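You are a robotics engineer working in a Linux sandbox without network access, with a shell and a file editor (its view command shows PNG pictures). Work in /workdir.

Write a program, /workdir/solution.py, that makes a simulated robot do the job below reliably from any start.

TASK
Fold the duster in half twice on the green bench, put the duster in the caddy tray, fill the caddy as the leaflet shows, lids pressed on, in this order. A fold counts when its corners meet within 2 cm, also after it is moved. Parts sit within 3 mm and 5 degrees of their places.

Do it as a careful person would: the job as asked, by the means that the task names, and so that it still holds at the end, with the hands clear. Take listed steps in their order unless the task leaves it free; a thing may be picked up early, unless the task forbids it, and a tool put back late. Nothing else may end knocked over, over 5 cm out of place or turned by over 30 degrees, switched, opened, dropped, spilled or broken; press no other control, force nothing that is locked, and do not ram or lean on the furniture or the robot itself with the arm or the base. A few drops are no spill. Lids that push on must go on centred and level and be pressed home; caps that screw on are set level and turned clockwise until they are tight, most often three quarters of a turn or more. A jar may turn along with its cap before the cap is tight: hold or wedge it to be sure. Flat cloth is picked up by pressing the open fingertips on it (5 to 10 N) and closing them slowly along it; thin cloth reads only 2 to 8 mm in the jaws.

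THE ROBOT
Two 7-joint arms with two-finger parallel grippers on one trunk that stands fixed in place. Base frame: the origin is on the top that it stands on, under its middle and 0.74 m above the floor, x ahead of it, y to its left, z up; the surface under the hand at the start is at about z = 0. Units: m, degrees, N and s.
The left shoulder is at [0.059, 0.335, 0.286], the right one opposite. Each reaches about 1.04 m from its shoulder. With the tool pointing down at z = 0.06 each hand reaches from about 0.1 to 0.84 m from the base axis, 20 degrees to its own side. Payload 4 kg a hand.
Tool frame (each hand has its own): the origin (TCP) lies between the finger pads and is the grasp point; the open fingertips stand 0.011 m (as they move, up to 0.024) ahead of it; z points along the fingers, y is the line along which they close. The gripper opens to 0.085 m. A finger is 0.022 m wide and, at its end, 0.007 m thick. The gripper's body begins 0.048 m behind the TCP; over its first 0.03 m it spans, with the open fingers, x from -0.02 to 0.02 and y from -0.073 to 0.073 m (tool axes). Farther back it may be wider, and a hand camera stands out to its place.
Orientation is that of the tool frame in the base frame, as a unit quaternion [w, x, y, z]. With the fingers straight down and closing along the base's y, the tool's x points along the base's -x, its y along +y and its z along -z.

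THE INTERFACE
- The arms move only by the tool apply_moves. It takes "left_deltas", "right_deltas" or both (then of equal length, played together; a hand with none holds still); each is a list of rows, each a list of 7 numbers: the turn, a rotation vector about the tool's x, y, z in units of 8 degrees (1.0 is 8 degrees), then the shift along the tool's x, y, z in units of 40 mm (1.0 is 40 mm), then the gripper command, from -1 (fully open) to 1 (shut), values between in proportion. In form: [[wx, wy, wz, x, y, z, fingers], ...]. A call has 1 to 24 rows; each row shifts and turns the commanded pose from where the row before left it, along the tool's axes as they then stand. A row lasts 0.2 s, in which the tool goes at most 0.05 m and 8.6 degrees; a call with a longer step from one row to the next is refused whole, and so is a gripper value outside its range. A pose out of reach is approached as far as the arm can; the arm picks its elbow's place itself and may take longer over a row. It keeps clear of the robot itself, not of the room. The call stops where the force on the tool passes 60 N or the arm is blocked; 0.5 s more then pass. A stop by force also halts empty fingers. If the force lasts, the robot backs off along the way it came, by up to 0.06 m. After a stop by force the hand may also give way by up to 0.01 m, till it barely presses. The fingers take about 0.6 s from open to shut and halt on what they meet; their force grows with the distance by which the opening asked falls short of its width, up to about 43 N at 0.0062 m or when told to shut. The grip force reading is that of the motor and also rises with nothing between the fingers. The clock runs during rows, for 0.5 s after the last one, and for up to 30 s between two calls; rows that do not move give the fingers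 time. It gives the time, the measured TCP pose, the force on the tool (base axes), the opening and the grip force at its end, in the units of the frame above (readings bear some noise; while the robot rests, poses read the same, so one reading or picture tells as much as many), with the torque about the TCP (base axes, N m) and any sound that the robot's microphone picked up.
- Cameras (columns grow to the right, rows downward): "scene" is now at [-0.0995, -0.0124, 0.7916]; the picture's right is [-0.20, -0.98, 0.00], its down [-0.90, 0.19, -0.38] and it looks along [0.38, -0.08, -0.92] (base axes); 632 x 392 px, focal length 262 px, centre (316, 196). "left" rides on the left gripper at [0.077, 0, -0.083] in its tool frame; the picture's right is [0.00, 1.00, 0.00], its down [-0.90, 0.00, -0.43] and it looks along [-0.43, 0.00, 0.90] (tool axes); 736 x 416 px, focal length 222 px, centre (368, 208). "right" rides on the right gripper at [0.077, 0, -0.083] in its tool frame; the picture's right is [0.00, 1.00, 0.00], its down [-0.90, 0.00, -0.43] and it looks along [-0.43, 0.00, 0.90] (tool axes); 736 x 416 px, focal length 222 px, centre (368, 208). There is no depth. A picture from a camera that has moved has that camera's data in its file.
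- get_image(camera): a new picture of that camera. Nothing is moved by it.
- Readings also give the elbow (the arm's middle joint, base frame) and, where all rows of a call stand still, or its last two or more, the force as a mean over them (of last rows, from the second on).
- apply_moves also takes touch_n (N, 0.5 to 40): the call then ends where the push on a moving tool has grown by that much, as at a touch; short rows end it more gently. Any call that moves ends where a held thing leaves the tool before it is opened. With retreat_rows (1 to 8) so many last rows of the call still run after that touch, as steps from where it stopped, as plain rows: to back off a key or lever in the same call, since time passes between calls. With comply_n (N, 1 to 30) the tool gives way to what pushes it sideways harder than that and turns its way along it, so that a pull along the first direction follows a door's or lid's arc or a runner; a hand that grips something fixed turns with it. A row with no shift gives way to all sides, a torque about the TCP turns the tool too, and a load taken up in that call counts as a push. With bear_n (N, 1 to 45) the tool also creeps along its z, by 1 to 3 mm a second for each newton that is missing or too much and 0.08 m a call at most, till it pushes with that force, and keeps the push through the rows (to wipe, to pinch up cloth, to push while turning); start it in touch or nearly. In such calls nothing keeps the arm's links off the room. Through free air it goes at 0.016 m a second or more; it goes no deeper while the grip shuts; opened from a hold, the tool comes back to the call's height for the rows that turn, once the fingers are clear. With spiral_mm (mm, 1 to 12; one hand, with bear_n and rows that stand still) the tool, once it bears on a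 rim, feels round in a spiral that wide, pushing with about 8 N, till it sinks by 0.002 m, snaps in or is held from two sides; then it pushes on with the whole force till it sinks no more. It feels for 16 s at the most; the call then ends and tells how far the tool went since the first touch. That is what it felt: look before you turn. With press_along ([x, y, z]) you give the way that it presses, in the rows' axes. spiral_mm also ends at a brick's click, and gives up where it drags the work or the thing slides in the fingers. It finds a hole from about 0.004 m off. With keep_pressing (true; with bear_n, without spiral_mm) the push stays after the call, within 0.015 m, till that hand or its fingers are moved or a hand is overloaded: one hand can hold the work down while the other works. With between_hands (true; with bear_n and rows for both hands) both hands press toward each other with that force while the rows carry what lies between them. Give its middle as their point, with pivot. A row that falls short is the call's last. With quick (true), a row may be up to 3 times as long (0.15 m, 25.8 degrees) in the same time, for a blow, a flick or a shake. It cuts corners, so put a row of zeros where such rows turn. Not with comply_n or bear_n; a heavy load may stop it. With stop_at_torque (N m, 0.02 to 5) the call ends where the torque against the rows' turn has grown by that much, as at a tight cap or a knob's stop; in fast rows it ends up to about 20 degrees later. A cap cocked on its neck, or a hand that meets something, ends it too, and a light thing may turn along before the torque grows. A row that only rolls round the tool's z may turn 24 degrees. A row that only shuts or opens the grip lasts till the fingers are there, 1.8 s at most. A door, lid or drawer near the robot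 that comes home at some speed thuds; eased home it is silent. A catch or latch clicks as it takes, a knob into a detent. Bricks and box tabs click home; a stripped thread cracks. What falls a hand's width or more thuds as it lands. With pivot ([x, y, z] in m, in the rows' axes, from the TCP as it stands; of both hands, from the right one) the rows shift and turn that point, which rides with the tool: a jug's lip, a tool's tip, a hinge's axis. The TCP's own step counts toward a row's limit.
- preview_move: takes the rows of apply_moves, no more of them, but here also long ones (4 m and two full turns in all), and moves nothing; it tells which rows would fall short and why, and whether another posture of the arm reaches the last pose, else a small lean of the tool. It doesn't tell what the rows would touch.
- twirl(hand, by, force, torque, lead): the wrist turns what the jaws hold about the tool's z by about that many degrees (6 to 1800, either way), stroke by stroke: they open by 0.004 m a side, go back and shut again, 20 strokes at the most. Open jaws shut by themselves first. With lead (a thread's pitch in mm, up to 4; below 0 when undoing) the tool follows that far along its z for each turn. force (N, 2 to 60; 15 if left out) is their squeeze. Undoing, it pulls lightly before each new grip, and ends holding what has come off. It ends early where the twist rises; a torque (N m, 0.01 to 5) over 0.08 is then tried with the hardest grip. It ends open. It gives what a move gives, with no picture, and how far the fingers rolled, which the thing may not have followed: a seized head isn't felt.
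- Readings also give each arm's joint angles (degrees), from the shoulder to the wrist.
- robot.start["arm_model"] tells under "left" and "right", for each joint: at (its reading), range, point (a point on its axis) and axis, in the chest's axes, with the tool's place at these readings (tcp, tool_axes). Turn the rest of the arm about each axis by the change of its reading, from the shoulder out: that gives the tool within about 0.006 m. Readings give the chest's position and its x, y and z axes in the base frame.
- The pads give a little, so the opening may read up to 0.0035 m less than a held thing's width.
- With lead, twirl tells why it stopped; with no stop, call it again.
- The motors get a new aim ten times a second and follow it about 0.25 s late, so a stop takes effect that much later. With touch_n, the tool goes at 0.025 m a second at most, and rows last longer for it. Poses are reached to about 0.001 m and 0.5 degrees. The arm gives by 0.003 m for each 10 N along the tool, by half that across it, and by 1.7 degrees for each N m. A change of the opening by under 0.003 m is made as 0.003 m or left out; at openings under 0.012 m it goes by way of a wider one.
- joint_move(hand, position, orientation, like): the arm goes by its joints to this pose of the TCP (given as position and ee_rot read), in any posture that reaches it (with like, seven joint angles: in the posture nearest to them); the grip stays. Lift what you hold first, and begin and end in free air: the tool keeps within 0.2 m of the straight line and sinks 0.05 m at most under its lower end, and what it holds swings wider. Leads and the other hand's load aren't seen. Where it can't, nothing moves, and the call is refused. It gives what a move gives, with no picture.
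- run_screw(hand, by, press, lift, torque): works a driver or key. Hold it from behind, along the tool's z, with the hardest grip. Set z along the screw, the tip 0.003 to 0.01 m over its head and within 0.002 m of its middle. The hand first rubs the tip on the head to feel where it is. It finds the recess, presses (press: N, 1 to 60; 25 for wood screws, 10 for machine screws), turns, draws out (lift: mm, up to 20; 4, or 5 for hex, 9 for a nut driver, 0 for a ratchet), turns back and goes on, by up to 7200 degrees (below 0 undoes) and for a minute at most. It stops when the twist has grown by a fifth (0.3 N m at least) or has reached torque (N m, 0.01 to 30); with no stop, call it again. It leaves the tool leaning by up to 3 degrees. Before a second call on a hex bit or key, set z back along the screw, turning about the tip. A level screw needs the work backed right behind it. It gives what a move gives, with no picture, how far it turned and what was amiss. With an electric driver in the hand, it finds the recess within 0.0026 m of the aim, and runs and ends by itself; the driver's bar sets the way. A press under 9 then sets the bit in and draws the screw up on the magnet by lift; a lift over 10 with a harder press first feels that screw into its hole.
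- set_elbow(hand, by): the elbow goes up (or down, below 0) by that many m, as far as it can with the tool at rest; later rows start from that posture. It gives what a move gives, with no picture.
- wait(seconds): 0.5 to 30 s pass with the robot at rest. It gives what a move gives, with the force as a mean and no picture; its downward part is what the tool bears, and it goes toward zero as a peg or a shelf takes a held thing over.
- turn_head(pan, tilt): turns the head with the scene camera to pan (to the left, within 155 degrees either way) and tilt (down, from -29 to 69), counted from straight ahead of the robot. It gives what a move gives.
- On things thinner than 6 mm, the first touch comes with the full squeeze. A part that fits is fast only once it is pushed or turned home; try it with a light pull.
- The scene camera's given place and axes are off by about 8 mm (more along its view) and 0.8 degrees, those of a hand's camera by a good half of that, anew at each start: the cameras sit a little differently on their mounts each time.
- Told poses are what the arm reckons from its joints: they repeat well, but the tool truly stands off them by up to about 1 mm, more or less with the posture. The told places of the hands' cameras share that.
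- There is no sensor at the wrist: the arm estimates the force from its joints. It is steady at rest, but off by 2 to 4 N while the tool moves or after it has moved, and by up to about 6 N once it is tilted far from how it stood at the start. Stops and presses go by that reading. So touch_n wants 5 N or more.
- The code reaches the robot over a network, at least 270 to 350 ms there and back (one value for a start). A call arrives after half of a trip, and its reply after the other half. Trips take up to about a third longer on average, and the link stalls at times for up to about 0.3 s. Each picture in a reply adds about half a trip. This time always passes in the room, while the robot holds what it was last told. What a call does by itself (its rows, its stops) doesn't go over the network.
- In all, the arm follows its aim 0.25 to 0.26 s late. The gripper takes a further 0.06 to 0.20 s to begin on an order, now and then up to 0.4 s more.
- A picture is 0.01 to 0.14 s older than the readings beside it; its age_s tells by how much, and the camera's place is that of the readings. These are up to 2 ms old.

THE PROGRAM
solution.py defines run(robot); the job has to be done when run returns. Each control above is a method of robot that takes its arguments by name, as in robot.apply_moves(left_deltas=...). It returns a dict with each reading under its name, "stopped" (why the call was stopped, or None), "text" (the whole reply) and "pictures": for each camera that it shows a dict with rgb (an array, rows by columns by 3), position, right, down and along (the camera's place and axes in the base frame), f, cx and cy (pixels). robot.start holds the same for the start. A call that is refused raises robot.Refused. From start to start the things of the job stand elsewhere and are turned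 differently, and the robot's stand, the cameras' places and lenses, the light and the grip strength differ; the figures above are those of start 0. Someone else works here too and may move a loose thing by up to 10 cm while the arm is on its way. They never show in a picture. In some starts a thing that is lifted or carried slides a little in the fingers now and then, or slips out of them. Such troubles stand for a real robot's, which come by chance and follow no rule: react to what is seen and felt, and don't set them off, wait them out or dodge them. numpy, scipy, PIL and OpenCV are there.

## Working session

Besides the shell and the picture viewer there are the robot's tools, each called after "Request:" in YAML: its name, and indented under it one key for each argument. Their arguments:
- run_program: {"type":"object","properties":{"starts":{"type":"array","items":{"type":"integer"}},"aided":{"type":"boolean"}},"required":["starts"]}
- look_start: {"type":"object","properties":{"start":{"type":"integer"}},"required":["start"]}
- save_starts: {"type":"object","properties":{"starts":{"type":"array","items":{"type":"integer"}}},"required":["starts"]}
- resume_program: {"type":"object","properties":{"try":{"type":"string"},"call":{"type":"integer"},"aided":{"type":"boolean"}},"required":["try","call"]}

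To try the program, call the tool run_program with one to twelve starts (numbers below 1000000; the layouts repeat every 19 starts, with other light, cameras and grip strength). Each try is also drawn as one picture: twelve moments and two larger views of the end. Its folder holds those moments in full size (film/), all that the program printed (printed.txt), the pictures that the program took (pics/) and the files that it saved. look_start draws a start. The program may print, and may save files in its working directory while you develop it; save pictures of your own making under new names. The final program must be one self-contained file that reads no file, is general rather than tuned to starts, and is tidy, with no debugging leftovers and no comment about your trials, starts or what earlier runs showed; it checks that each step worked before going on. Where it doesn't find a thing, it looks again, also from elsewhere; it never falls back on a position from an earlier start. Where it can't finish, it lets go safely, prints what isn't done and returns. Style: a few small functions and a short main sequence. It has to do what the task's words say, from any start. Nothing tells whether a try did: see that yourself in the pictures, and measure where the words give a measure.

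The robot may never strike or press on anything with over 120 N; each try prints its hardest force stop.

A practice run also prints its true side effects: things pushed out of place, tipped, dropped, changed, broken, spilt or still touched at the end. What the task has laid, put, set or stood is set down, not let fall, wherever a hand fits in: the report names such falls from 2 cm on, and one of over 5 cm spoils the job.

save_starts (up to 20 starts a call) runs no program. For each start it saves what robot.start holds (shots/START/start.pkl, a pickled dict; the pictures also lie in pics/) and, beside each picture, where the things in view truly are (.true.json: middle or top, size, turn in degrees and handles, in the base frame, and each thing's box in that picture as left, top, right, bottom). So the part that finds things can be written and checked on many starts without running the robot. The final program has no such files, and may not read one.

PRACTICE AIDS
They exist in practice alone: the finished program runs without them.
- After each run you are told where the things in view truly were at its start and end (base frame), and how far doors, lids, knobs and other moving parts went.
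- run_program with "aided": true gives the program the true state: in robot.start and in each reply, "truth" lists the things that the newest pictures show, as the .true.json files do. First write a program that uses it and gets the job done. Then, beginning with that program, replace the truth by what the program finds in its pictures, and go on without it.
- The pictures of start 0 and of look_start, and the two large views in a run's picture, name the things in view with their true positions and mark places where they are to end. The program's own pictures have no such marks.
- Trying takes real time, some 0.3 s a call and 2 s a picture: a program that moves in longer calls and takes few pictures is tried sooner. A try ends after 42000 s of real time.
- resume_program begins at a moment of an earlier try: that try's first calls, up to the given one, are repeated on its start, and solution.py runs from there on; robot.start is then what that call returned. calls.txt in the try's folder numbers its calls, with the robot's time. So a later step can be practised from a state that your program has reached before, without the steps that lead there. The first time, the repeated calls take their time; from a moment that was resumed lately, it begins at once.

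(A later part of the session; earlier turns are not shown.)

```bash
cd /workdir; cat > dev/t_layout.py <<'EOF'
import sys; sys.path.insert(0,'/workdir/dev')
from off import *
ns=load_src(); globals().update({k:v for k,v in ns.items() if not k.startswith('__')})
rig=Rig(Fake(ns,0))
def tilt(F): return max(angle_between(f[:3,2],-Z) for f in F.values())
for ang in (0,10,20):
  for mx in (.42,.45,.48):
    for near in ('left','right'):
      for sides in itertools.product((0,180),repeat=2):
        out=[];tl=[]
        for c in ((.415,-.107),(.415,-.207),(.365,-.157)):
            rig.caddy=pose([*c,0]); u=heading(ang); v=heading(ang+90); M=np.array([mx,c[1]+.63-.15*(u[1]+v[1]),0]); far=HANDS[near=='left']
            yaws={near:ang+sides[0],far:ang+sides[1]}
            r=[];t=[]
            for off,z,sq in ((-.142,.008,True),(-.16,.15,False),(0.0,.01,False)):
                F,bad=rig.stance({near:M-.138*u+off*v+Z*z,far:M+.138*u+off*v+Z*z},yaws,{near:0,far:0},sq); r.append(bad); t.append(tilt(F))
            out.append(r); tl.append(t)
        out=np.max(out,0)
        if out.max()<.011: print(ang,mx,'near',near,sides,(out*1000).round(),np.max(tl,0).round())
print('fold2')
for ang in (0,10,20):
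  for mx in (.42,.45,.48):
      for sides in itertools.product((0,180),repeat=2):
        out=[];tl=[]
        for c in ((.415,-.107),(.415,-.207),(.365,-.157)):
            rig.caddy=pose([*c,0]); u=heading(ang); v=heading(ang+90); M=np.array([mx,c[1]+.63-.15*(u[1]+v[1]),0])
            yaws={'left':ang+90+sides[0],'right':ang+90+sides[1]}
            r=[];t=[]
            for off,z,sq in ((-.142,.008,True),(.135,.01,False),(-.135,.01,False),(.142,.008,True)):
                F,bad=rig.stance({'left':M+off*u+0*v+Z*z,'right':M+off*u-.12*v+Z*z},yaws,{'left':-15+sides[0]/6,'right':15-sides[1]/6},sq); r.append(bad); t.append(tilt(F))
            out.append(r); tl.append(t)
        out=np.max(out,0)
        if min(out[:2].max(),out[2:].max())<.011: print(ang,mx,sides,(out*1000).round(),np.max(tl,0).round())
EOF
time python3 dev/t_layout.py; rm -f calls.pkl
```

```text
0 0.42 near right (0, 0) [7. 0. 0.] [ 0.  4. 12.]
0 0.42 near right (0, 180) [0. 0. 0.] [ 0.  4. 12.]
0 0.42 near right (180, 0) [7. 0. 0.] [ 0.  4. 12.]
0 0.42 near right (180, 180) [0. 0. 0.] [ 0.  4. 12.]
0 0.45 near right (0, 0) [7. 0. 0.] [ 0.  7. 13.]
0 0.45 near right (0, 180) [0. 0. 0.] [ 0.  3. 13.]
0 0.45 near right (180, 0) [7. 0. 0.] [ 0.  7. 13.]
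0 0.45 near right (180, 180) [0. 0. 0.] [ 0.  3. 13.]
0 0.48 near right (0, 0) [7. 1. 0.] [ 0. 14. 14.]
0 0.48 near right (0, 180) [0. 0. 0.] [ 3.  4. 14.]
0 0.48 near right (180, 0) [7. 1. 0.] [ 0. 14. 14.]
0 0.48 near right (180, 180) [0. 0. 0.] [ 3.  4. 14.]
10 0.42 near left (0, 0) [8. 0. 0.] [20. 18. 33.]
10 0.42 near left (0, 180) [6. 0. 0.] [20. 18. 33.]
10 0.42 near left (180, 0) [8. 0. 0.] [20. 18. 34.]
10 0.42 near left (180, 180) [6. 0. 0.] [20. 18. 33.]
10 0.42 near right (0, 0) [1. 0. 0.] [9. 6. 5.]
10 0.42 near right (0, 180) [0. 0. 0.] [0. 0. 5.]
10 0.42 near right (180, 0) [1. 0. 0.] [9. 6. 5.]
10 0.42 near right (180, 180) [0. 0. 0.] [0. 0. 5.]
10 0.45 near left (0, 180) [6. 0. 0.] [25. 22. 37.]
10 0.45 near left (180, 180) [6. 0. 0.] [25. 22. 37.]
10 0.45 near right (0, 0) [1. 1. 0.] [ 9. 11.  5.]
10 0.45 near right (0, 180) [0. 0. 0.] [0. 0. 5.]
10 0.45 near right (180, 0) [1. 1. 0.] [ 9. 11.  5.]
10 0.45 near right (180, 180) [0. 0. 0.] [0. 0. 5.]
10 0.48 near left (0, 180) [4. 1. 0.] [29. 25. 41.]
10 0.48 near left (180, 180) [4. 1. 0.] [29. 25. 41.]
10 0.48 near right (0, 0) [2. 1. 0.] [ 9. 11.  7.]
10 0.48 near right (0, 180) [0. 0. 0.] [12. 14.  7.]
10 0.48 near right (180, 0) [2. 1. 0.] [ 9. 11.  7.]
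10 0.48 near right (180, 180) [0. 0. 0.] [12. 14.  7.]
20 0.42 near left (0, 0) [4. 1. 0.] [22. 22. 33.]
20 0.42 near left (0, 180) [0. 0. 0.] [22. 22. 33.]
20 0.42 near left (180, 0) [4. 1. 0.] [22. 22. 34.]
20 0.42 near left (180, 180) [0. 0. 0.] [22. 22. 33.]
20 0.42 near right (0, 0) [0. 0. 0.] [0. 4. 0.]
20 0.42 near right (0, 180) [0. 0. 0.] [0. 0. 0.]
20 0.42 near right (180, 0) [0. 0. 0.] [0. 4. 0.]
20 0.42 near right (180, 180) [0. 0. 0.] [0. 0. 0.]
20 0.45 near left (0, 0) [6. 1. 0.] [26. 31. 37.]
20 0.45 near left (0, 180) [0. 0. 0.] [26. 25. 37.]
20 0.45 near left (180, 0) [6. 1. 0.] [26. 31. 37.]
20 0.45 near left (180, 180) [0. 0. 0.] [26. 25. 37.]
20 0.45 near right (0, 0) [0. 0. 0.] [0. 4. 0.]
20 0.45 near right (0, 180) [0. 0. 0.] [4. 7. 0.]
20 0.45 near right (180, 0) [0. 0. 0.] [0. 4. 0.]
20 0.45 near right (180, 180) [0. 0. 0.] [4. 7. 0.]
20 0.48 near left (0, 180) [4. 1. 0.] [31. 30. 41.]
20 0.48 near left (180, 180) [4. 1. 0.] [31. 30. 41.]
20 0.48 near right (0, 0) [0. 0. 0.] [0. 4. 1.]
20 0.48 near right (0, 180) [1. 0. 0.] [18. 20.  1.]
20 0.48 near right (180, 0) [0. 0. 0.] [0. 4. 1.]
20 0.48 near right (180, 180) [1. 0. 0.] [18. 20.  1.]
fold2
0 0.42 (0, 0) [ 0.  1.  0. 44.] [49. 25. 20. 22.]
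0 0.42 (0, 180) [0. 0. 0. 9.] [49. 25. 25. 43.]
0 0.42 (180, 0) [ 0.  1.  0. 44.] [49. 24. 20. 21.]
0 0.42 (180, 180) [ 0.  0.  0. 12.] [49. 18. 20. 23.]
0 0.45 (0, 0) [ 0.  1.  0. 55.] [41. 40. 17. 24.]
0 0.45 (0, 180) [ 0.  0.  0. 29.] [41. 24. 25. 43.]
0 0.45 (180, 0) [ 0.  1.  0. 55.] [41. 40. 17. 24.]
0 0.45 (180, 180) [ 0.  0.  0. 29.] [41. 20. 17. 28.]
0 0.48 (0, 0) [ 0.  3.  0. 72.] [28. 48. 15. 29.]
0 0.48 (0, 180) [ 0.  0.  0. 43.] [29. 24. 25. 43.]
0 0.48 (180, 0) [ 0.  4.  0. 72.] [28. 48. 15. 29.]
0 0.48 (180, 180) [ 0.  0.  0. 43.] [28. 23. 15. 30.]
10 0.42 (0, 0) [ 2.  2.  0. 62.] [55. 36. 20. 25.]
10 0.42 (0, 180) [ 7.  0.  0. 31.] [57. 25. 25. 44.]
10 0.42 (180, 0) [ 0.  2.  0. 62.] [47. 36. 20. 25.]
10 0.42 (180, 180) [ 1.  0.  0. 31.] [50. 21. 20. 30.]
10 0.45 (0, 180) [ 7.  0.  0. 49.] [57. 24. 25. 42.]
10 0.45 (180, 0) [ 0.  3.  0. 61.] [40. 42. 17. 25.]
10 0.45 (180, 180) [ 1.  0.  0. 49.] [41. 22. 17. 26.]
10 0.48 (0, 0) [ 7.  4.  0. 69.] [29. 52. 15. 27.]
10 0.48 (0, 180) [ 1.  0.  0. 71.] [51. 26. 25. 41.]
10 0.48 (180, 0) [ 0.  4.  0. 69.] [29. 52. 15. 27.]
10 0.48 (180, 180) [ 1.  0.  0. 71.] [29. 26. 15. 34.]
20 0.42 (180, 0) [ 0.  2.  0. 63.] [18. 30. 17. 27.]
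20 0.42 (180, 180) [ 1.  0.  0. 58.] [45. 23. 17. 31.]
20 0.45 (180, 0) [ 0.  2.  0. 85.] [15. 44. 15. 29.]
20 0.45 (180, 180) [ 1.  0.  0. 94.] [37. 24. 16. 24.]
20 0.48 (0, 0) [  4.  11.   0. 120.] [27. 55. 15. 22.]
20 0.48 (0, 180) [  7.   0.   0. 120.] [49. 29. 25. 41.]
20 0.48 (180, 0) [  0.  11.   0. 120.] [15. 55. 15. 22.]
20 0.48 (180, 180) [  0.   0.   0. 120.] [26. 29. 15. 22.]
real	0m32.772s
user	0m32.863s
sys	0m0.060s
```

```bash
cd /workdir; python3 - <<'EOF'
s=open('src/30_rig.py').read()
s=s.replace("hands, shut = list(tips), hand_balls(0.02)[16:]","hands, shut = list(tips), hand_balls(0.02)[hand_balls(0.02)[:, 2] < -0.015]")
s=s.replace("span, above = norm(joints[2] - joints[0]), centres[0, :, 2] > 0.03\n","span = norm(joints[2] - joints[0])\n").replace("- radii)[above].min()","- radii).min()").replace("0.295 - span","0.28 - span")
open('src/30_rig.py','w').write(s)
s=open('dev/t_layout.py').read()
s=s.replace("for near in ('left','right')","for near in ('right',)").replace("for sides in itertools.product((0,180),repeat=2):\n        out=[];tl=[]\n        for c in ((.415,-.107),(.415,-.207),(.365,-.157)):\n            rig.caddy=pose([*c,0]); u=heading(ang); v=heading(ang+90); M=np.array([mx,c[1]+.63-.15*(u[1]+v[1]),0]); far","for sides in ((180,0),):\n        out=[];tl=[]\n        for c in ((.415,-.107),(.415,-.207),(.365,-.157)):\n            rig.caddy=pose([*c,0]); u=heading(ang); v=heading(ang+90); M=np.array([mx,c[1]+.63-.15*(u[1]+v[1]),0]); far").replace("for sides in itertools.product((0,180),repeat=2)","for sides in ((0,180),(180,180))").replace("if out.max()<.011: ","").replace("if min(out[:2].max(),out[2:].max())<.011: ","").replace("(0,10,20)","(-10,0,10)")
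open('dev/t_layout.py','w').write(s)
EOF
time python3 dev/t_layout.py; rm -f calls.pkl
```

```text
-10 0.42 near right (180, 0) [0. 6. 0.] [ 7.  8. 20.]
-10 0.45 near right (180, 0) [ 0. 14.  0.] [ 5.  6. 22.]
-10 0.48 near right (180, 0) [ 0. 14.  0.] [ 3.  6. 23.]
0 0.42 near right (180, 0) [7. 0. 0.] [ 0.  4. 12.]
0 0.45 near right (180, 0) [7. 0. 0.] [ 0.  7. 13.]
0 0.48 near right (180, 0) [7. 1. 0.] [ 0. 14. 14.]
10 0.42 near right (180, 0) [1. 0. 0.] [9. 6. 5.]
10 0.45 near right (180, 0) [1. 1. 0.] [ 9. 11.  5.]
10 0.48 near right (180, 0) [2. 1. 0.] [ 9. 11.  7.]
fold2
-10 0.42 (0, 180) [0. 0. 0. 0.] [29. 30. 29. 42.]
-10 0.42 (180, 180) [0. 0. 0. 0.] [25. 16. 17. 17.]
-10 0.45 (0, 180) [0. 1. 0. 6.] [29. 40. 29. 43.]
-10 0.45 (180, 180) [ 0.  0.  0. 10.] [15. 19. 15. 21.]
-10 0.48 (0, 180) [ 0.  0.  0. 23.] [29. 42. 29. 40.]
-10 0.48 (180, 180) [ 0.  0.  0. 20.] [15. 22. 15. 26.]
0 0.42 (0, 180) [ 0.  4.  0. 13.] [44. 44. 31. 43.]
0 0.42 (180, 180) [ 5.  0.  0. 12.] [43. 18. 18. 23.]
0 0.45 (0, 180) [ 0.  1.  0. 26.] [35. 43. 29. 43.]
0 0.45 (180, 180) [ 0.  0.  0. 29.] [35. 20. 15. 28.]
0 0.48 (0, 180) [ 0.  0.  0. 43.] [29. 43. 29. 43.]
0 0.48 (180, 180) [ 0.  0.  0. 43.] [15. 23. 15. 30.]
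10 0.42 (0, 180) [10.  4.  0. 31.] [58. 44. 32. 45.]
10 0.42 (180, 180) [ 2.  0.  0. 31.] [45. 21. 18. 30.]
10 0.45 (0, 180) [ 5.  1.  0. 49.] [57. 50. 30. 43.]
10 0.45 (180, 180) [ 1.  0.  0. 49.] [35. 22. 16. 26.]
10 0.48 (0, 180) [ 1.  1.  0. 71.] [47. 49. 29. 42.]
10 0.48 (180, 180) [ 0.  2.  0. 71.] [20. 26. 15. 34.]
real	0m10.473s
user	0m10.543s
sys	0m0.079s
```

```bash
cd /workdir; python3 - <<'EOF'
s=open('dev/exp3.py').read()
a=s.index("def overview(rig"); 
new='''def overview(rig,c,tag,p=None):
    rig.jaws({'left':.085})
    rig.travel('right',pose([c[0]-.0,c[1]+.03,.2],downward(-120,0)))
    rig.travel('left',pose([.44,c[1]+.45,.24],downward(200,-15)))
    return true_duster(rig,'left',tag)
def run(robot):
    rig=Rig(Spy(robot)); c=np.array(true_things(rig,'care caddy')[0]['centre']); rig.caddy=pose(c)
    if hasattr(robot,'rig'): robot.rig=rig
    try: cloth(rig,c)
    except Trouble as e: log('TROUBLE',e); print('TROUBLE',e)
def pair(l,r,lean=10):
    b=bearing(l-r); return {'left':l,'right':r},{'left':b+180,'right':b+180},{'left':lean,'right':-lean}
def cloth(rig,c):
    spread(rig,c); fold1(rig,c); fold2(rig,c)
def spread(rig,c):
    Ym=c[1]+.475
    rig.glide({h:[pose(level(rig.tool(h)[:3,3],.2),downward())] for h in HANDS})
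    C=true_duster(rig); m=np.array(true_things(rig,'duster')[0]['centre'])
    b=unit(level(m-C[3])); yaw=near_yaw(bearing(b)-90,215)
    pinch(rig,{'left':C[3]+b*.014},{'left':yaw},{'left':0},.035)
    carry(rig,[({'left':p},{'left':yaw},{'left':0}) for p in (level(C[3],.03),np.array([.58,c[1]+.36,.05]),np.array([.64,c[1]+.37,.008]))])
    release(rig,['left'])
    C=overview(rig,c,'pulled')
    e=unit(level(C[3]-C[0])); d=turn(Z,90)@e; b=bearing(e)
    pinch(rig,*pair(C[3]-e*.012+d*.008,C[0]+e*.012+d*.008,5))
    true_duster(rig,'left','pinched'); look(rig,'right')
    half=.135
    def both(x,y,z,b,lean,half=half): return pair(np.array([x,y,z])+half*heading(b),np.array([x,y,z])-half*heading(b),lean)
    m=(C[0]+C[3])/2; h0=norm(level(C[0]-C[3]))/2-.012
    carry(rig,[both(m[0],m[1],.04,b,10,h0),both(.47,Ym-.05,.17,(b+90)/2,25,(h0+half)/2),both(.38,Ym,.33,90,35),both(.31,Ym,.32,90,35)])
    true_duster(rig,'scene','hang')
    carry(rig,[both(.31,Ym,.28,90,35),both(.34,Ym,.24,90,35),both(.47,Ym,.11,90,25),both(.61,Ym,.012,90,10)])
    true_duster(rig,'left','laid'); look(rig,'right')
    release(rig,HANDS)
def fold1(rig,c):
    C=overview(rig,c,'flat')
    if true_things(rig,'duster')[0]['lies_open']<.85: raise Trouble('not flat')
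    o=np.argsort(C[:,1]); rt=sorted(o[:2],key=lambda i:-C[i,0]); lf=sorted(o[2:],key=lambda i:-C[i,0])
    e=unit(level(C[rt[0]]-C[rt[1]])); d=turn(Z,90)@e
    pinch(rig,*pair(C[rt[0]]-e*.012+d*.008,C[rt[1]]+e*.012+d*.008,5))
    true_duster(rig,'left','pinched'); look(rig,'right')
    P=np.array(list(tips_of(rig).values()))
    carry(rig,[pair(*(P*[1,1,0]+d*a+Z*z),5) for a,z in ((0,.02),(-.01,.08),(-.01,.15))],.08)
    C=true_duster(rig,'left','raised'); look(rig,'right'); P=np.array(list(tips_of(rig).values()))
    e=unit(level(C[lf[0]]-C[lf[1]])); d=turn(Z,90)@e
    Q=np.array([C[lf[0]]-e*.012-d*.016,C[lf[1]]+e*.012-d*.016])
    carry(rig,[pair(*((P+(Q-P)*a)*[1,1,0]+Z*z),5) for a,z in ((.3,.125),(.6,.085),(.85,.04),(1,.01))],.06)
    true_duster(rig,'left','over'); look(rig,'right'); log('tips',*tips_of(rig).values())
    release(rig,HANDS)
    rig.pairs=rt,lf
def fold2(rig,c):
    C=overview(rig,c,'fold1'); rt,lf=rig.pairs
    log('gaps',*(C[rt]-C[lf]))
    d=unit(level(C[lf[0]]-C[lf[1]])); e=turn(Z,90)@d
    B,A=(C[rt]+C[lf])/2
    pinch(rig,*pair(A-e*.016+d*.008,A-e*.13+d*.008,15))
    true_duster(rig,'left','pinched2'); look(rig,'right')
    P=np.array(list(tips_of(rig).values())); Q=np.array([B-e*.016-d*.016,B-e*.13-d*.016])
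    carry(rig,[pair(*((P+(Q-P)*a)*[1,1,0]+Z*z),15) for a,z in ((.03,.02),(.25,.08),(.5,.105),(.75,.08),(.92,.04),(1,.016))],.08)
    true_duster(rig,'left','over2'); look(rig,'right'); log('tips',*tips_of(rig).values())
    release(rig,HANDS)
    C=overview(rig,c,'fold2'); log('gap',norm(C[:,None]-C).max())
'''
open('dev/exp3.py','w').write(s[:a]+new)
s=open('dev/t_exp3.py').read()
s=s.replace(".29,",".32,").replace(".59,",".62,").replace("Ym=c[1]+.46","Ym=c[1]+.475").replace("[[.37,c[1]+.36,0],[0,0,0],[0,0,0],[.62,c[1]+.32,0]]","[[.39,c[1]+.36,0],[0,0,0],[0,0,0],[.65,c[1]+.37,0]]")
open('dev/t_exp3.py','w').write(s)
EOF
grep -n pulled dev/t_exp3.py; time python3 dev/t_exp3.py 0 1 2 4; rm -f calls.pkl
```

```text
9:        if tag=='pulled': return np.array([[.39,c[1]+.36,0],[0,0,0],[0,0,0],[.65,c[1]+.37,0]])
start 0 [ 0.415 -0.107  0.026]
[    0] pinched left call 5 w 0.0 tip [0.403, 0.3397, 0.003] z [-0.0, 0.0, -1.0]
[    0]   frame 0 [0.3997, 0.2614, 0.0783] n 48 clear -0.007 slack 27.3345 room 0.0544 21 other 0.003 14 5 [0.3744, 0.2604, 0.3868] [0.3339, 0.2576, 0.4922] [47.0, 70.0, -53.0, 45.0, 54.0, 80.0, -81.0]
[    0]   frame 1 [0.3997, 0.2614, 0.0283] n 48 clear 0.0044 slack 14.0833 room 0.0044 34 other 0.0297 12 4 [0.3602, 0.2139, 0.356] [0.2793, 0.2731, 0.451] [54.0, 67.0, -22.0, 48.0, -153.0, -66.0, 108.0]
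[    0] TROUBLE the right arm has no clear way to [0.4  0.26 0.08]
TROUBLE the right arm has no clear way to [0.4  0.26 0.08]
  t 36.81641980612614 13
start 1 [ 0.365 -0.157  0.026]
[    0] pinched left call 5 w 0.0 tip [0.4316, 0.2805, 0.003] z [-0.0, 0.0, -1.0]
[    1]   frame 0 [0.3995, 0.2114, 0.0784] n 48 clear 0.0124 slack 34.3642 room 0.0544 21 other 0.0224 14 10 [0.3725, 0.2104, 0.3867] [0.4482, 0.2212, 0.486] [38.0, 68.0, -61.0, 61.0, -119.0, -78.0, 92.0]
[    1]   frame 1 [0.3995, 0.2114, 0.0284] n 48 clear 0.0044 slack 46.5026 room 0.0044 34 other 0.0589 11 4 [0.3125, 0.1432, 0.3902] [0.2411, 0.2613, 0.4888] [70.0, 60.0, 22.0, 65.0, -18.0, 56.0, -47.0]
[    1] TROUBLE the right arm has no clear way to [0.4  0.21 0.08]
TROUBLE the right arm has no clear way to [0.4  0.21 0.08]
  t 35.35935438886152 13
start 2 [ 0.415 -0.207  0.026]
[    0] pinched left call 5 w 0.0 tip [0.4429, 0.2337, 0.003] z [-0.0, 0.0, -1.0]
[    0]   frame 0 [0.3995, 0.1614, 0.0784] n 48 clear -0.0203 slack 53.8223 room 0.0544 34 other -0.0103 14 5 [0.3728, 0.1603, 0.3867] [0.3237, 0.1887, 0.4686] [44.0, 53.0, -27.0, 73.0, 30.0, 58.0, -75.0]
[    0]   frame 1 [0.3995, 0.1614, 0.0284] n 48 clear 0.0044 slack 7.1989 room 0.0044 21 other 0.0155 11 5 [0.3425, 0.0836, 0.4014] [0.3237, 0.1887, 0.4686] [50.0, 55.0, -14.0, 75.0, -160.0, -50.0, 111.0]
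[    0] TROUBLE the right arm has no clear way to [0.4  0.16 0.08]
TROUBLE the right arm has no clear way to [0.4  0.16 0.08]
  t 36.645101587914986 13
start 4 [ 0.415 -0.157  0.026]
[    0] pinched left call 5 w 0.0 tip [0.4268, 0.2636, 0.003] z [-0.0, 0.0, -1.0]
[    0]   frame 0 [0.3995, 0.2114, 0.0784] n 48 clear -0.0217 slack 34.4842 room 0.0544 34 other -0.0117 14 5 [0.3725, 0.2102, 0.3867] [0.3281, 0.2047, 0.4742] [38.0, 68.0, -61.0, 61.0, -119.0, -78.0, 92.0]
[    0]   frame 1 [0.3995, 0.2114, 0.0284] n 48 clear 0.0044 slack 44.8124 room 0.0044 21 other 0.0217 12 5 [0.3681, 0.1626, 0.3579] [0.3281, 0.2047, 0.4742] [43.0, 66.0, -42.0, 63.0, 47.0, 65.0, -83.0]
[    0] TROUBLE the right arm has no clear way to [0.4  0.21 0.08]
TROUBLE the right arm has no clear way to [0.4  0.21 0.08]
  t 38.35287168991995 13
real	0m2.568s
user	0m2.631s
sys	0m0.090s
```

```bash
cd /workdir; python3 - <<'EOF'
s=open('src/30_rig.py').read()
a=s.index("    def body(self"); b=s.index("    def stance(")
s=s[:a]+'''    def body(self, hand, q):
        tool, points, _ = self.arms[hand].forward(q)
        grip = hand_balls(max(self.opening[hand], self.width(hand)))
        return arm_balls(points[:, [1, 3, 5]], tool, np.vstack([grip, self.load[hand]]))

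    def clearance(self, hand, q, alone=False):
        """Smallest gap to the room, the loose things and the robot itself, per posture."""
        centres, radii = self.body(hand, q)
        columns = np.array([self.arms[h].points[1] - Z * z for h in HANDS for z in np.arange(0, 0.29, 0.04)])
        gaps = [(room_distance(centres, self.caddy[:3, 3]) - radii).min(axis=1),
                ball_gap(centres[:, 11:], radii[11:], columns, np.full(len(columns), 0.056)),
                ball_gap(centres[:, 21:], radii[21:], centres[:, :7], radii[:7] - 0.005)]
        if not alone:
            other = HANDS[hand == "left"]
            gaps.append(ball_gap(centres, radii + 0.01, *self.body(other, self.joints(other)[None])))
        if len(self.clutter):
            gaps.append(ball_gap(centres, radii, self.clutter[:, :3], self.clutter[:, 3]))
        return np.min(gaps, axis=0)

'''+s[b:]
a=s.index("    def follow(self"); b=s.index("    def swing_route(")
s=s[:a]+'''    def follow(self, hand, q, rows, gap, alone=False):
        """Trace rows from each posture; gives the postures on the way and the joint slack (below 0: no good)."""
        arm, trace = self.arms[hand], [q]
        first, slack = self.clearance(hand, q, alone), np.full(len(q), 90.0)
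        for row, frame in enumerate(rows[1:]):
            q, live = q.copy(), slack >= 0
            if live.any():
                moved, reached = arm.solve(frame, q[live], 6)
                clear = self.clearance(hand, moved, alone) > np.minimum(gap, first[live] + 0.003 * (row - 1))
                fine = reached & clear & (np.abs(moved - q[live]).max(axis=1) < 0.45)
                slack[live] = np.where(fine, np.minimum(slack[live], arm.slack(moved)), -1)
                q[live] = moved
            trace.append(q)
        return np.stack(trace, axis=1), slack

    def traces(self, hand, rows, alone=False):
        """The ways in which the arm can play these rows, best first, and their merits."""
        arm, q = self.arms[hand], self.arms[hand].postures(rows[0])
        q = q[(arm.slack(q) > 0) & (self.clearance(hand, q, alone) > 0.002)] if len(q) else q
        if len(q) == 0:
            return q, []
        trace, slack = self.follow(hand, q, rows, -0.002, alone)
        merit = np.minimum(slack, 20) + 40 * arm.forward(q)[1][:, 3, 2] - 3 * np.abs(q - self.joints(hand)).max(axis=1)
        order = [i for i in np.argsort(-merit) if slack[i] > 0]
        return trace[order], merit[order]

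    def straight_route(self, hand, frames):
        """Straight moves that bring the hand to the first pose in a posture fit for the others, if there are any."""
        here, q = self.tool(hand), self.joints(hand)[None]
        top = max(here[2, 3], frames[0][2, 3], 0.17)
        raised = [shifted(f, Z * (top - f[2, 3])) for f in (here, frames[0])]
        for route in ([frames[0]], [*raised, frames[0]]):
            trace, slack = self.follow(hand, q, rough_rows([here, *route])[0], 0.012)
            if slack[0] > 0 and self.follow(hand, trace[:, -1], rough_rows(frames)[0], -0.002)[1][0] > 2:
                return route
        return None

    def paired_postures(self, paths):
        """Postures from which both arms can play their paths together without meeting."""
        options = [self.traces(h, rows, alone=True) for h, rows in zip(HANDS, rough_rows(*(paths[h] for h in HANDS)))]
        bodies = [[self.body(h, trace[::2]) for trace in traces[:20]] for h, (traces, _) in zip(HANDS, options)]
        best, chosen = -np.inf, None
        for (i, left), (j, right) in itertools.product(*map(enumerate, bodies)):
            merit = options[0][1][i] + options[1][1][j]
            if merit + 30 > best and (gap := ball_gap(*left, *right).min()) > 0.012 and merit + min(500 * gap, 30) > best:
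                best, chosen = merit + min(500 * gap, 30), {"left": options[0][0][i, 0], "right": options[1][0][j, 0]}
        return chosen

'''+s[b:]
a=s.index("    def travel(self"); b=s.index("    def settle(")
s=s[:a]+'''    def assume(self, hand, goals, frame):
        """Go by the joints to one of these postures for a pose. Tells whether there was a clear way."""
        route = self.swing_route(hand, goals) if len(goals) else None
        for q in route or []:
            self.swing(hand, q)
        if route:
            self.settle(hand, frame, 0.002)
        return bool(route)

    def travel(self, hand, *frames, speed=0.2):
        """Go through free air to the first pose, in a posture from which straight moves lead through the others."""
        if route := self.straight_route(hand, frames):
            self.glide({hand: route}, speed, 40)
        elif not self.assume(hand, [t[0] for t in self.traces(hand, rough_rows(frames)[0])[0]], frames[0]):
            raise Trouble(f"the {hand} arm has no clear way to {frames[0][:3, 3].round(2)}")

    def line_up(self, paths):
        """Bring one hand or both to the start of their paths."""
        if len(paths) == 1:
            return self.travel(*paths, *next(iter(paths.values())))
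        goals = self.paired_postures(paths)
        if not goals or not all(self.assume(h, [goals[h]], paths[h][0]) for h in HANDS):
            raise Trouble("the arms cannot work together there")

'''+s[b:]
s=s.replace("path[:, None] - goals)","path[:, None] - np.array(goals))")
open('src/30_rig.py','w').write(s)
s=open('src/10_geom.py').read()
s=s.rstrip('\n')+'''


def rough_rows(*paths):
    """Paths cut finely enough to plan with."""
    return spaced([np.array([p[0], *p]) for p in paths], 0.15, 50, ease=False)


'''
open('src/10_geom.py','w').write(s)
s=open('dev/exp3.py').read()
s=s.replace("def pinch(rig,points,yaws,leans,opening=.03,bear=8):","def pinch(rig,points,yaws,leans,opening=.03,bear=8,then=()):")
s=s.replace("    for h in points: rig.travel(h,shifted(low[h],Z*.05),low[h])\n","    F=[st(rig,*w) for w in then]\n    rig.line_up({h:[shifted(low[h],Z*.05),low[h],*[f[h] for f in F]] for h in points})\n")
s=s.replace("""    pinch(rig,*pair(C[3]-e*.012+d*.008,C[0]+e*.012+d*.008,5))
    true_duster(rig,'left','pinched'); look(rig,'right')
""","")
s=s.replace("""    carry(rig,[both(m[0],m[1],.04,b,10,h0),both(.47,Ym-.05,.17,(b+90)/2,25,(h0+half)/2),both(.38,Ym,.33,90,35),both(.31,Ym,.32,90,35)])
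    true_duster(rig,'scene','hang')
    carry(rig,[both(.31,Ym,.28,90,35),both(.34,Ym,.24,90,35),both(.47,Ym,.11,90,25),both(.61,Ym,.012,90,10)])
""","""    up=[both(m[0],m[1],.04,b,10,h0),both(.47,Ym-.05,.17,(b+90)/2,25,(h0+half)/2),both(.38,Ym,.33,90,35),both(.31,Ym,.32,90,35)]
    down=[both(.31,Ym,.28,90,35),both(.34,Ym,.24,90,35),both(.47,Ym,.11,90,25),both(.61,Ym,.012,90,10)]
    pinch(rig,*pair(C[3]-e*.012+d*.008,C[0]+e*.012+d*.008,5),then=up+down)
    true_duster(rig,'left','pinched'); look(rig,'right')
    carry(rig,up)
    true_duster(rig,'scene','hang')
    carry(rig,down)
""")
s=s.replace("    pinch(rig,*pair(C[rt[0]]-e*.012+d*.008,C[rt[1]]+e*.012+d*.008,5))","    P=np.array([C[rt[0]]-e*.012+d*.008,C[rt[1]]+e*.012+d*.008])\n    pinch(rig,*pair(*P,5),then=[pair(*(P+Z*.15),5),pair(*(P+d*.16+Z*.01),5)])")
s=s.replace("    pinch(rig,*pair(A-e*.016+d*.008,A-e*.13+d*.008,15))","    P=np.array([A-e*.016+d*.008,A-e*.13+d*.008])\n    pinch(rig,*pair(*P,15),then=[pair(*(P+d*.14+Z*.1),15),pair(*(P+d*.275+Z*.015),15)])")
open('dev/exp3.py','w').write(s)
EOF
time python3 dev/t_exp3.py 0 1 2 4 | grep -v pinched; rm -f calls.pkl
```

```text
start 0 [ 0.415 -0.107  0.026]
[    1]   stance short 0.012 {'left': [0.608, 0.226, 0.003], 'right': [0.332, 0.226, 0.003]}
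[    1] TROUBLE the arms cannot work together there
TROUBLE the arms cannot work together there
  t 78.40382029878246 27
start 1 [ 0.365 -0.157  0.026]
[    1]   stance short 0.012 {'left': [0.608, 0.176, 0.003], 'right': [0.332, 0.176, 0.003]}
[    1] TROUBLE the arms cannot work together there
TROUBLE the arms cannot work together there
  t 80.93624367030839 29
start 2 [ 0.415 -0.207  0.026]
[    1]   stance short 0.012 {'left': [0.608, 0.126, 0.003], 'right': [0.332, 0.126, 0.003]}
[    1] TROUBLE the arms cannot work together there
TROUBLE the arms cannot work together there
  t 79.88795527475641 27
start 4 [ 0.415 -0.157  0.026]
[    1]   stance short 0.012 {'left': [0.608, 0.176, 0.003], 'right': [0.332, 0.176, 0.003]}
[    1] TROUBLE the arms cannot work together there
TROUBLE the arms cannot work together there
  t 79.74696926755922 27
real	0m4.723s
user	0m4.815s
sys	0m0.087s
```

```bash
cd /workdir; python3 - <<'EOF'
s=open('dev/exp3.py').read()
s=s.replace("Ym=c[1]+.475","Ym=c[1]+.48")
s=s.replace("both(.38,Ym,.33,90,35),both(.31,Ym,.32,90,35)]","both(.38,Ym-.01,.33,95,35),both(.31,Ym-.014,.32,95,35)]").replace("[both(.31,Ym,.28,90,35),both(.34,Ym,.24,90,35),both(.47,Ym,.11,90,25),both(.61,Ym,.012,90,10)]","[both(x,Ym+(x-.47)*.087,z,95,l) for x,z,l in ((.31,.28,35),(.34,.24,35),(.47,.11,25),(.61,.012,10))]")
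open('dev/exp3.py','w').write(s)
s=open('dev/t_exp3.py').read()
s=s.replace("Ym=c[1]+.475","Ym=c[1]+.48").replace("[x,Ym+y,0]","[x-y*.087,Ym+y+(x-.47)*.087,0]")
open('dev/t_exp3.py','w').write(s)
EOF
time python3 dev/t_exp3.py 0 1 2 4 | grep -v pinched; rm -f calls.pkl
```

```text
start 0 [ 0.415 -0.107  0.026]
[    2] tips [0.6077, 0.3891, 0.01] [0.3316, 0.365, 0.01]
[    2] gaps [0.0, 0.0, 0.0] [0.0, 0.0, 0.0]
[    2] tips [0.6036, 0.3887, 0.0159] [0.6135, 0.2751, 0.0161]
[    2] gap 0.1763
  t 142.13197694493834 50
start 1 [ 0.365 -0.157  0.026]
[    2] tips [0.6077, 0.3391, 0.01] [0.3316, 0.315, 0.01]
[    2] gaps [0.0, 0.0, 0.0] [0.0, 0.0, 0.0]
[    3] tips [0.6035, 0.3387, 0.0158] [0.6135, 0.2251, 0.0161]
[    3] gap 0.1762
  t 144.74538102159173 52
start 2 [ 0.415 -0.207  0.026]
[    1] tips [0.6077, 0.2891, 0.01] [0.3316, 0.265, 0.01]
[    1] gaps [0.0, 0.0, 0.0] [0.0, 0.0, 0.0]
[    2] tips [0.6037, 0.2887, 0.016] [0.6136, 0.1751, 0.016]
[    2] gap 0.2014
  t 145.4798445482679 50
start 4 [ 0.415 -0.157  0.026]
[    1] tips [0.6077, 0.3391, 0.01] [0.3316, 0.315, 0.01]
[    1] gaps [0.0, 0.0, 0.0] [0.0, 0.0, 0.0]
[    2] tips [0.6035, 0.3387, 0.0158] [0.6136, 0.225, 0.016]
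[    2] gap 0.1723
  t 144.4970571229374 50
real	0m9.296s
user	0m9.451s
sys	0m0.048s
```

```bash
cd /workdir; dev/build.sh dev/why.py dev/exp3.py
```

```text
(no output)
```

Request:
run_program:
  starts: [0,1,5,9]
  aided: true

```text
start 0: the program ran to its end; ended at 67 s after 21 calls; force stops 0; side effects: duster is still touched; picture: runs/010_start0/film.png
truly, at the start (base frame, m): duster middle [0.365, 0.42, 0.017], its own corners [[0.29, 0.347, 0.012], [0.268, 0.432, 0.014], [0.429, 0.43, 0.001], [0.409, 0.327, 0.001]], 25% lying open; green bench top [0.375, -0.085, 0.0], turned 90.0 degrees; caddy tray top [0.415, -0.028, 0.018], turned 90.0 degrees; small oil bottle middle [0.147, -0.386, 0.015], turned -90.0 degrees; small cleaner bottle middle [0.269, -0.431, 0.015], turned 180.0 degrees; small cream bottle middle [0.278, -0.203, 0.053], turned 119.0 degrees; polish tin middle [0.195, 0.052, 0.022], turned -177.0 degrees; polish tin middle [0.272, -0.048, 0.026], turned 83.0 degrees; shine brush middle [0.187, -0.301, 0.023], turned 127.0 degrees; polish knob middle [0.357, -0.447, 0.014], turned -37.0 degrees; polish lid middle [0.466, -0.357, 0.017], turned 21.0 degrees; polish lid middle [0.201, -0.122, 0.016], turned -10.0 degrees; care caddy middle [0.415, -0.107, 0.026], turned -90.0 degrees; caddy board middle [0.365, -0.155, 0.006], turned -90.0 degrees; caddy leaflet middle [0.664, -0.065, 0.133], turned -93.0 degrees
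truly, at the end (base frame, m): duster middle [0.513, 0.328, 0.01], its own corners [[0.413, 0.215, 0.001], [0.344, 0.397, 0.001], [0.556, 0.377, 0.001], [0.64, 0.263, 0.024]], 60% lying open; green bench top [0.375, -0.085, 0.0], turned 90.0 degrees; caddy tray top [0.415, -0.028, 0.018], turned 90.0 degrees; small oil bottle middle [0.147, -0.386, 0.015], turned -90.0 degrees; small cream bottle middle [0.278, -0.203, 0.053], turned 119.0 degrees; polish tin middle [0.195, 0.052, 0.022], turned -177.0 degrees; polish tin middle [0.272, -0.048, 0.026], turned 83.0 degrees; shine brush middle [0.187, -0.301, 0.023], turned 127.0 degrees; polish lid middle [0.466, -0.357, 0.017], turned 21.0 degrees; polish lid middle [0.201, -0.122, 0.016], turned -10.0 degrees; caddy leaflet middle [0.664, -0.065, 0.133], turned -93.0 degrees; care caddy middle [0.415, -0.107, 0.026], turned -90.0 degrees; leather coin purse middle [0.405, 0.596, 0.008], turned -4.0 degrees; caddy board middle [0.365, -0.155, 0.006], turned -90.0 degrees; balm tin middle [0.275, 0.596, 0.008], turned -85.0 degrees
TROUBLE stopped in row 5 (right hand): the held thing left the tool; the commanded pose is now the measured one

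start 1: the program ran to its end; ended at 95 s after 36 calls; force stops 0; side effects: none; picture: runs/010_start1/film.png
truly, at the start (base frame, m): duster middle [0.391, 0.361, 0.022], its own corners [[0.322, 0.299, 0.005], [0.308, 0.387, 0.001], [0.439, 0.337, 0.025], [0.438, 0.268, 0.001]], 20% lying open; green bench top [0.325, -0.135, 0.0], turned 90.0 degrees; caddy tray top [0.365, -0.078, 0.018], turned 90.0 degrees; small oil bottle middle [0.414, -0.489, 0.015], turned 2.0 degrees; small cleaner bottle middle [0.264, -0.383, 0.053], turned -104.0 degrees; small cream bottle middle [0.31, -0.395, 0.053], turned -90.0 degrees; polish tin middle [0.184, 0.043, 0.021], turned -31.0 degrees; polish tin middle [0.175, -0.051, 0.026], turned -46.0 degrees; shine brush middle [0.185, -0.407, 0.028], turned -102.0 degrees; polish knob middle [0.26, -0.432, 0.035], turned 76.0 degrees; polish lid middle [0.192, -0.315, 0.017], turned -172.0 degrees; polish lid middle [0.178, -0.169, 0.017], turned -65.0 degrees; caddy leaflet middle [0.593, -0.259, 0.133], turned -90.0 degrees; care caddy middle [0.365, -0.157, 0.026], turned -90.0 degrees; caddy board middle [0.315, -0.205, 0.006], turned -90.0 degrees
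truly, at the end (base frame, m): duster middle [0.524, 0.271, 0.012], its own corners [[0.416, 0.194, 0.001], [0.387, 0.373, 0.001], [0.639, 0.258, 0.014], [0.672, 0.212, 0.001]], 41% lying open; green bench top [0.325, -0.135, 0.0], turned 90.0 degrees; caddy tray top [0.365, -0.078, 0.018], turned 90.0 degrees; small oil bottle middle [0.414, -0.489, 0.015], turned 2.0 degrees; small cleaner bottle middle [0.264, -0.383, 0.053], turned -104.0 degrees; small cream bottle middle [0.31, -0.395, 0.053], turned -90.0 degrees; polish tin middle [0.184, 0.043, 0.021], turned -31.0 degrees; polish tin middle [0.175, -0.051, 0.026], turned -46.0 degrees; shine brush middle [0.185, -0.407, 0.028], turned -102.0 degrees; polish knob middle [0.26, -0.432, 0.035], turned 76.0 degrees; polish lid middle [0.192, -0.315, 0.017], turned -172.0 degrees; polish lid middle [0.178, -0.169, 0.017], turned -65.0 degrees; care caddy middle [0.365, -0.157, 0.026], turned -90.0 degrees; caddy board middle [0.315, -0.205, 0.006], turned -90.0 degrees; caddy leaflet middle [0.593, -0.259, 0.133], turned -90.0 degrees; leather coin purse middle [0.355, 0.546, 0.008], turned -4.0 degrees
truly, parts that move: brown mailer right outer wall turns from 90 (shut) to 0 (open) degrees: -0 at the start, -0 to -0 on the way, -0 at the end; brown mailer right inner wall turns from 90 (shut) to 0 (open) degrees: 0 at the start, 0 to 0 on the way, 0 at the end; brown mailer right wall top turns from 90 (shut) to 0 (open) degrees: 0 at the start, 0 to 0 on the way, 0 at the end; brown mailer right lid wing turns from 90 (shut) to 0 (open) degrees: 0 at the start, 0 to 0 on the way, 0 at the end
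TROUBLE not flat

start 5: the program ran to its end; ended at 60 s after 23 calls; force stops 0; side effects: duster is still touched; picture: runs/010_start5/film.png
truly, at the start (base frame, m): duster middle [0.403, 0.285, 0.016], its own corners [[0.307, 0.26, 0.001], [0.335, 0.347, 0.01], [0.473, 0.258, 0.001], [0.415, 0.185, 0.001]], 25% lying open; green bench top [0.375, -0.185, 0.0], turned 90.0 degrees; caddy tray top [0.415, -0.128, 0.018], turned 90.0 degrees; small oil bottle middle [0.269, -0.388, 0.053], turned 101.0 degrees; small cleaner bottle middle [0.571, -0.509, 0.015], turned -112.0 degrees; small cream bottle middle [0.47, -0.549, 0.015], turned -179.0 degrees; polish tin middle [0.208, -0.05, 0.026], turned -23.0 degrees; polish tin middle [0.192, -0.128, 0.021], turned -96.0 degrees; shine brush middle [0.194, -0.45, 0.025], turned 162.0 degrees; polish knob middle [0.315, -0.553, 0.014], turned -170.0 degrees; polish lid middle [0.228, -0.31, 0.017], turned 36.0 degrees; polish lid middle [0.25, -0.231, 0.017], turned 90.0 degrees; caddy leaflet middle [0.666, -0.244, 0.133], turned -91.0 degrees; care caddy middle [0.415, -0.207, 0.026], turned -90.0 degrees; caddy board middle [0.365, -0.255, 0.006], turned -90.0 degrees
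truly, at the end (base frame, m): duster middle [0.533, 0.211, 0.012], its own corners [[0.45, 0.077, 0.009], [0.387, 0.321, 0.001], [0.549, 0.203, 0.001], [0.66, 0.142, 0.038]], 57% lying open; green bench top [0.375, -0.185, 0.0], turned 90.0 degrees; caddy tray top [0.415, -0.128, 0.018], turned 90.0 degrees; small oil bottle middle [0.269, -0.388, 0.053], turned 101.0 degrees; small cream bottle middle [0.47, -0.549, 0.015], turned -179.0 degrees; polish tin middle [0.208, -0.05, 0.026], turned -23.0 degrees; polish tin middle [0.192, -0.128, 0.021], turned -96.0 degrees; shine brush middle [0.194, -0.45, 0.025], turned 162.0 degrees; polish lid middle [0.228, -0.31, 0.017], turned 36.0 degrees; polish lid middle [0.25, -0.231, 0.017], turned 90.0 degrees; care caddy middle [0.415, -0.207, 0.026], turned -90.0 degrees; caddy board middle [0.365, -0.255, 0.006], turned -90.0 degrees; caddy leaflet middle [0.666, -0.244, 0.133], turned -91.0 degrees; leather coin purse middle [0.405, 0.496, 0.008], turned -4.0 degrees; balm tin middle [0.275, 0.496, 0.008], turned -85.0 degrees
TROUBLE stopped in row 6 (right hand): the held thing left the tool; the commanded pose is now the measured one

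start 9: the program ran to its end; ended at 65 s after 22 calls; force stops 0; side effects: duster is still touched; picture: runs/010_start9/film.png
truly, at the start (base frame, m): duster middle [0.386, 0.369, 0.02], its own corners [[0.314, 0.285, 0.023], [0.292, 0.362, 0.003], [0.452, 0.376, 0.001], [0.446, 0.29, 0.001]], 22% lying open; green bench top [0.325, -0.135, 0.0], turned 90.0 degrees; caddy tray top [0.365, -0.078, 0.018], turned 90.0 degrees; small oil bottle middle [0.375, -0.395, 0.053], turned -90.0 degrees; small cleaner bottle middle [0.304, -0.398, 0.053], turned 67.0 degrees; small cream bottle middle [0.253, -0.502, 0.015], turned 0.0 degrees; polish tin middle [0.163, 0.011, 0.026], turned -155.0 degrees; polish tin middle [0.192, -0.105, 0.026], turned 150.0 degrees; shine brush middle [0.139, -0.432, 0.024], turned -153.0 degrees; polish knob middle [0.451, -0.387, 0.035], turned 124.0 degrees; polish lid middle [0.2, -0.267, 0.017], turned 90.0 degrees; polish lid middle [0.2, -0.181, 0.017], turned 90.0 degrees; care caddy middle [0.365, -0.157, 0.026], turned -90.0 degrees; caddy board middle [0.315, -0.205, 0.006], turned -90.0 degrees; caddy leaflet middle [0.613, -0.191, 0.133], turned -88.0 degrees
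truly, at the end (base frame, m): duster middle [0.521, 0.285, 0.01], its own corners [[0.402, 0.216, 0.001], [0.37, 0.374, 0.001], [0.575, 0.297, 0.001], [0.663, 0.202, 0.001]], 50% lying open; green bench top [0.325, -0.135, 0.0], turned 90.0 degrees; caddy tray top [0.365, -0.078, 0.018], turned 90.0 degrees; small oil bottle middle [0.375, -0.395, 0.053], turned -90.0 degrees; small cleaner bottle middle [0.304, -0.398, 0.053], turned 67.0 degrees; polish tin middle [0.163, 0.011, 0.026], turned -155.0 degrees; polish tin middle [0.192, -0.105, 0.026], turned 150.0 degrees; polish knob middle [0.451, -0.387, 0.035], turned 124.0 degrees; polish lid middle [0.2, -0.267, 0.017], turned 90.0 degrees; polish lid middle [0.2, -0.181, 0.017], turned 90.0 degrees; leather coin purse middle [0.355, 0.546, 0.008], turned -4.0 degrees; balm tin middle [0.225, 0.546, 0.008], turned -85.0 degrees; care caddy middle [0.365, -0.157, 0.026], turned -90.0 degrees; caddy leaflet middle [0.613, -0.191, 0.133], turned -88.0 degrees; caddy board middle [0.315, -0.205, 0.006], turned -90.0 degrees
TROUBLE stopped in row 11 (right hand): the held thing left the tool; the commanded pose is now the measured one
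```

```bash
cd /workdir; for s in 0 1 5 9; do echo == $s; cut -c1-200 runs/010_start$s/log.txt | tail -n +2; done; python3 dev/mont.py v/a.png 3 0.65 0 $(for s in 0 1 5 9; do ls runs/010_start$s/pics/*.png | tail -n +5 | head -3; done)
```

```text
== 0
[   38] pinched left call 6 w 0.0016 tip [0.4033, 0.34, 0.002] z [0.0, 0.01, -1.0]
[   82] pulled call 13 t 37.0 duster [[0.41, 0.222, 0.001], [0.339, 0.397, 0.001], [0.55, 0.381, 0.001], [0.646, 0.264, 0.001]] 0.6 0.047
[  178] pinched left call 18 w 0.0032 tip [0.6336, 0.2707, 0.0034] z [-0.09, -0.01, -1.0]
[  178] pinched right call 18 w 0.0 tip [0.4227, 0.2324, 0.0004] z [0.09, 0.02, -1.0]
[  181] pinched call 19 t 64.0 duster [[0.409, 0.227, 0.0], [0.343, 0.397, 0.001], [0.556, 0.378, 0.001], [0.641, 0.271, 0.006]] 0.59 0.044
[  197]   call 21 stopped in row 5 (right hand): the held thing left the tool; the commanded pose is now the measured one
[  197] TROUBLE stopped in row 5 (right hand): the held thing left the tool; the commanded pose is now the measured one
== 1
[   32] pinched left call 6 w 0.0023 tip [0.4321, 0.2814, 0.0009] z [-0.0, 0.0, -1.0]
[   77] pulled call 13 t 34.6 duster [[0.414, 0.202, 0.001], [0.386, 0.374, 0.001], [0.635, 0.255, 0.011], [0.659, 0.213, 0.001]] 0.4 0.05
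[  136] pinched left call 20 w 0.0 tip [0.6514, 0.2202, 0.0047] z [0.28, 0.01, -0.96]
[  136] pinched right call 20 w 0.0017 tip [0.4273, 0.2135, 0.0022] z [0.14, 0.02, -0.99]
[  139] pinched call 21 t 60.6 duster [[0.416, 0.212, 0.0], [0.387, 0.373, 0.001], [0.637, 0.252, 0.012], [0.674, 0.213, 0.001]] 0.39 0.05
[  158] hang call 25 t 70.6 duster [[0.416, 0.194, 0.001], [0.387, 0.373, 0.001], [0.635, 0.256, 0.014], [0.675, 0.217, 0.001]] 0.41 0.05
[  173] laid call 28 t 77.9 duster [[0.416, 0.194, 0.001], [0.387, 0.373, 0.001], [0.641, 0.26, 0.014], [0.677, 0.218, 0.001]] 0.41 0.05
[  200] flat call 36 t 93.8 duster [[0.416, 0.194, 0.001], [0.387, 0.373, 0.001], [0.639, 0.258, 0.014], [0.672, 0.212, 0.001]] 0.41 0.05
[  200] TROUBLE not flat
== 5
[   30] pinched left call 6 w 0.0024 tip [0.414, 0.1989, 0.0007] z [0.0, 0.0, -1.0]
[   82] pulled call 14 t 37.8 duster [[0.446, 0.089, 0.001], [0.387, 0.321, 0.001], [0.548, 0.204, 0.001], [0.659, 0.141, 0.001]] 0.54 0.05
[  122] pinched left call 20 w 0.0024 tip [0.6476, 0.1462, 0.0016] z [-0.08, -0.03, -1.0]
[  122] pinched right call 20 w 0.0 tip [0.4588, 0.1022, 0.0012] z [0.09, 0.03, -1.0]
[  125] pinched call 21 t 57.0 duster [[0.445, 0.096, 0.0], [0.387, 0.321, 0.001], [0.549, 0.203, 0.001], [0.662, 0.149, 0.012]] 0.55 0.049
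[  142]   call 23 stopped in row 6 (right hand): the held thing left the tool; the commanded pose is now the measured one
[  142] TROUBLE stopped in row 6 (right hand): the held thing left the tool; the commanded pose is now the measured one
== 9
[   30] pinched left call 6 w 0.0016 tip [0.4383, 0.3016, 0.0012] z [0.0, 0.0, -1.0]
[   73] pulled call 13 t 36.0 duster [[0.403, 0.209, 0.001], [0.363, 0.375, 0.001], [0.566, 0.301, 0.001], [0.649, 0.211, 0.001]] 0.49 0.053
[  118]   call 22 stopped in row 11 (right hand): the held thing left the tool; the commanded pose is now the measured one
[  118] TROUBLE stopped in row 11 (right hand): the held thing left the tool; the commanded pose is now the measured one
```

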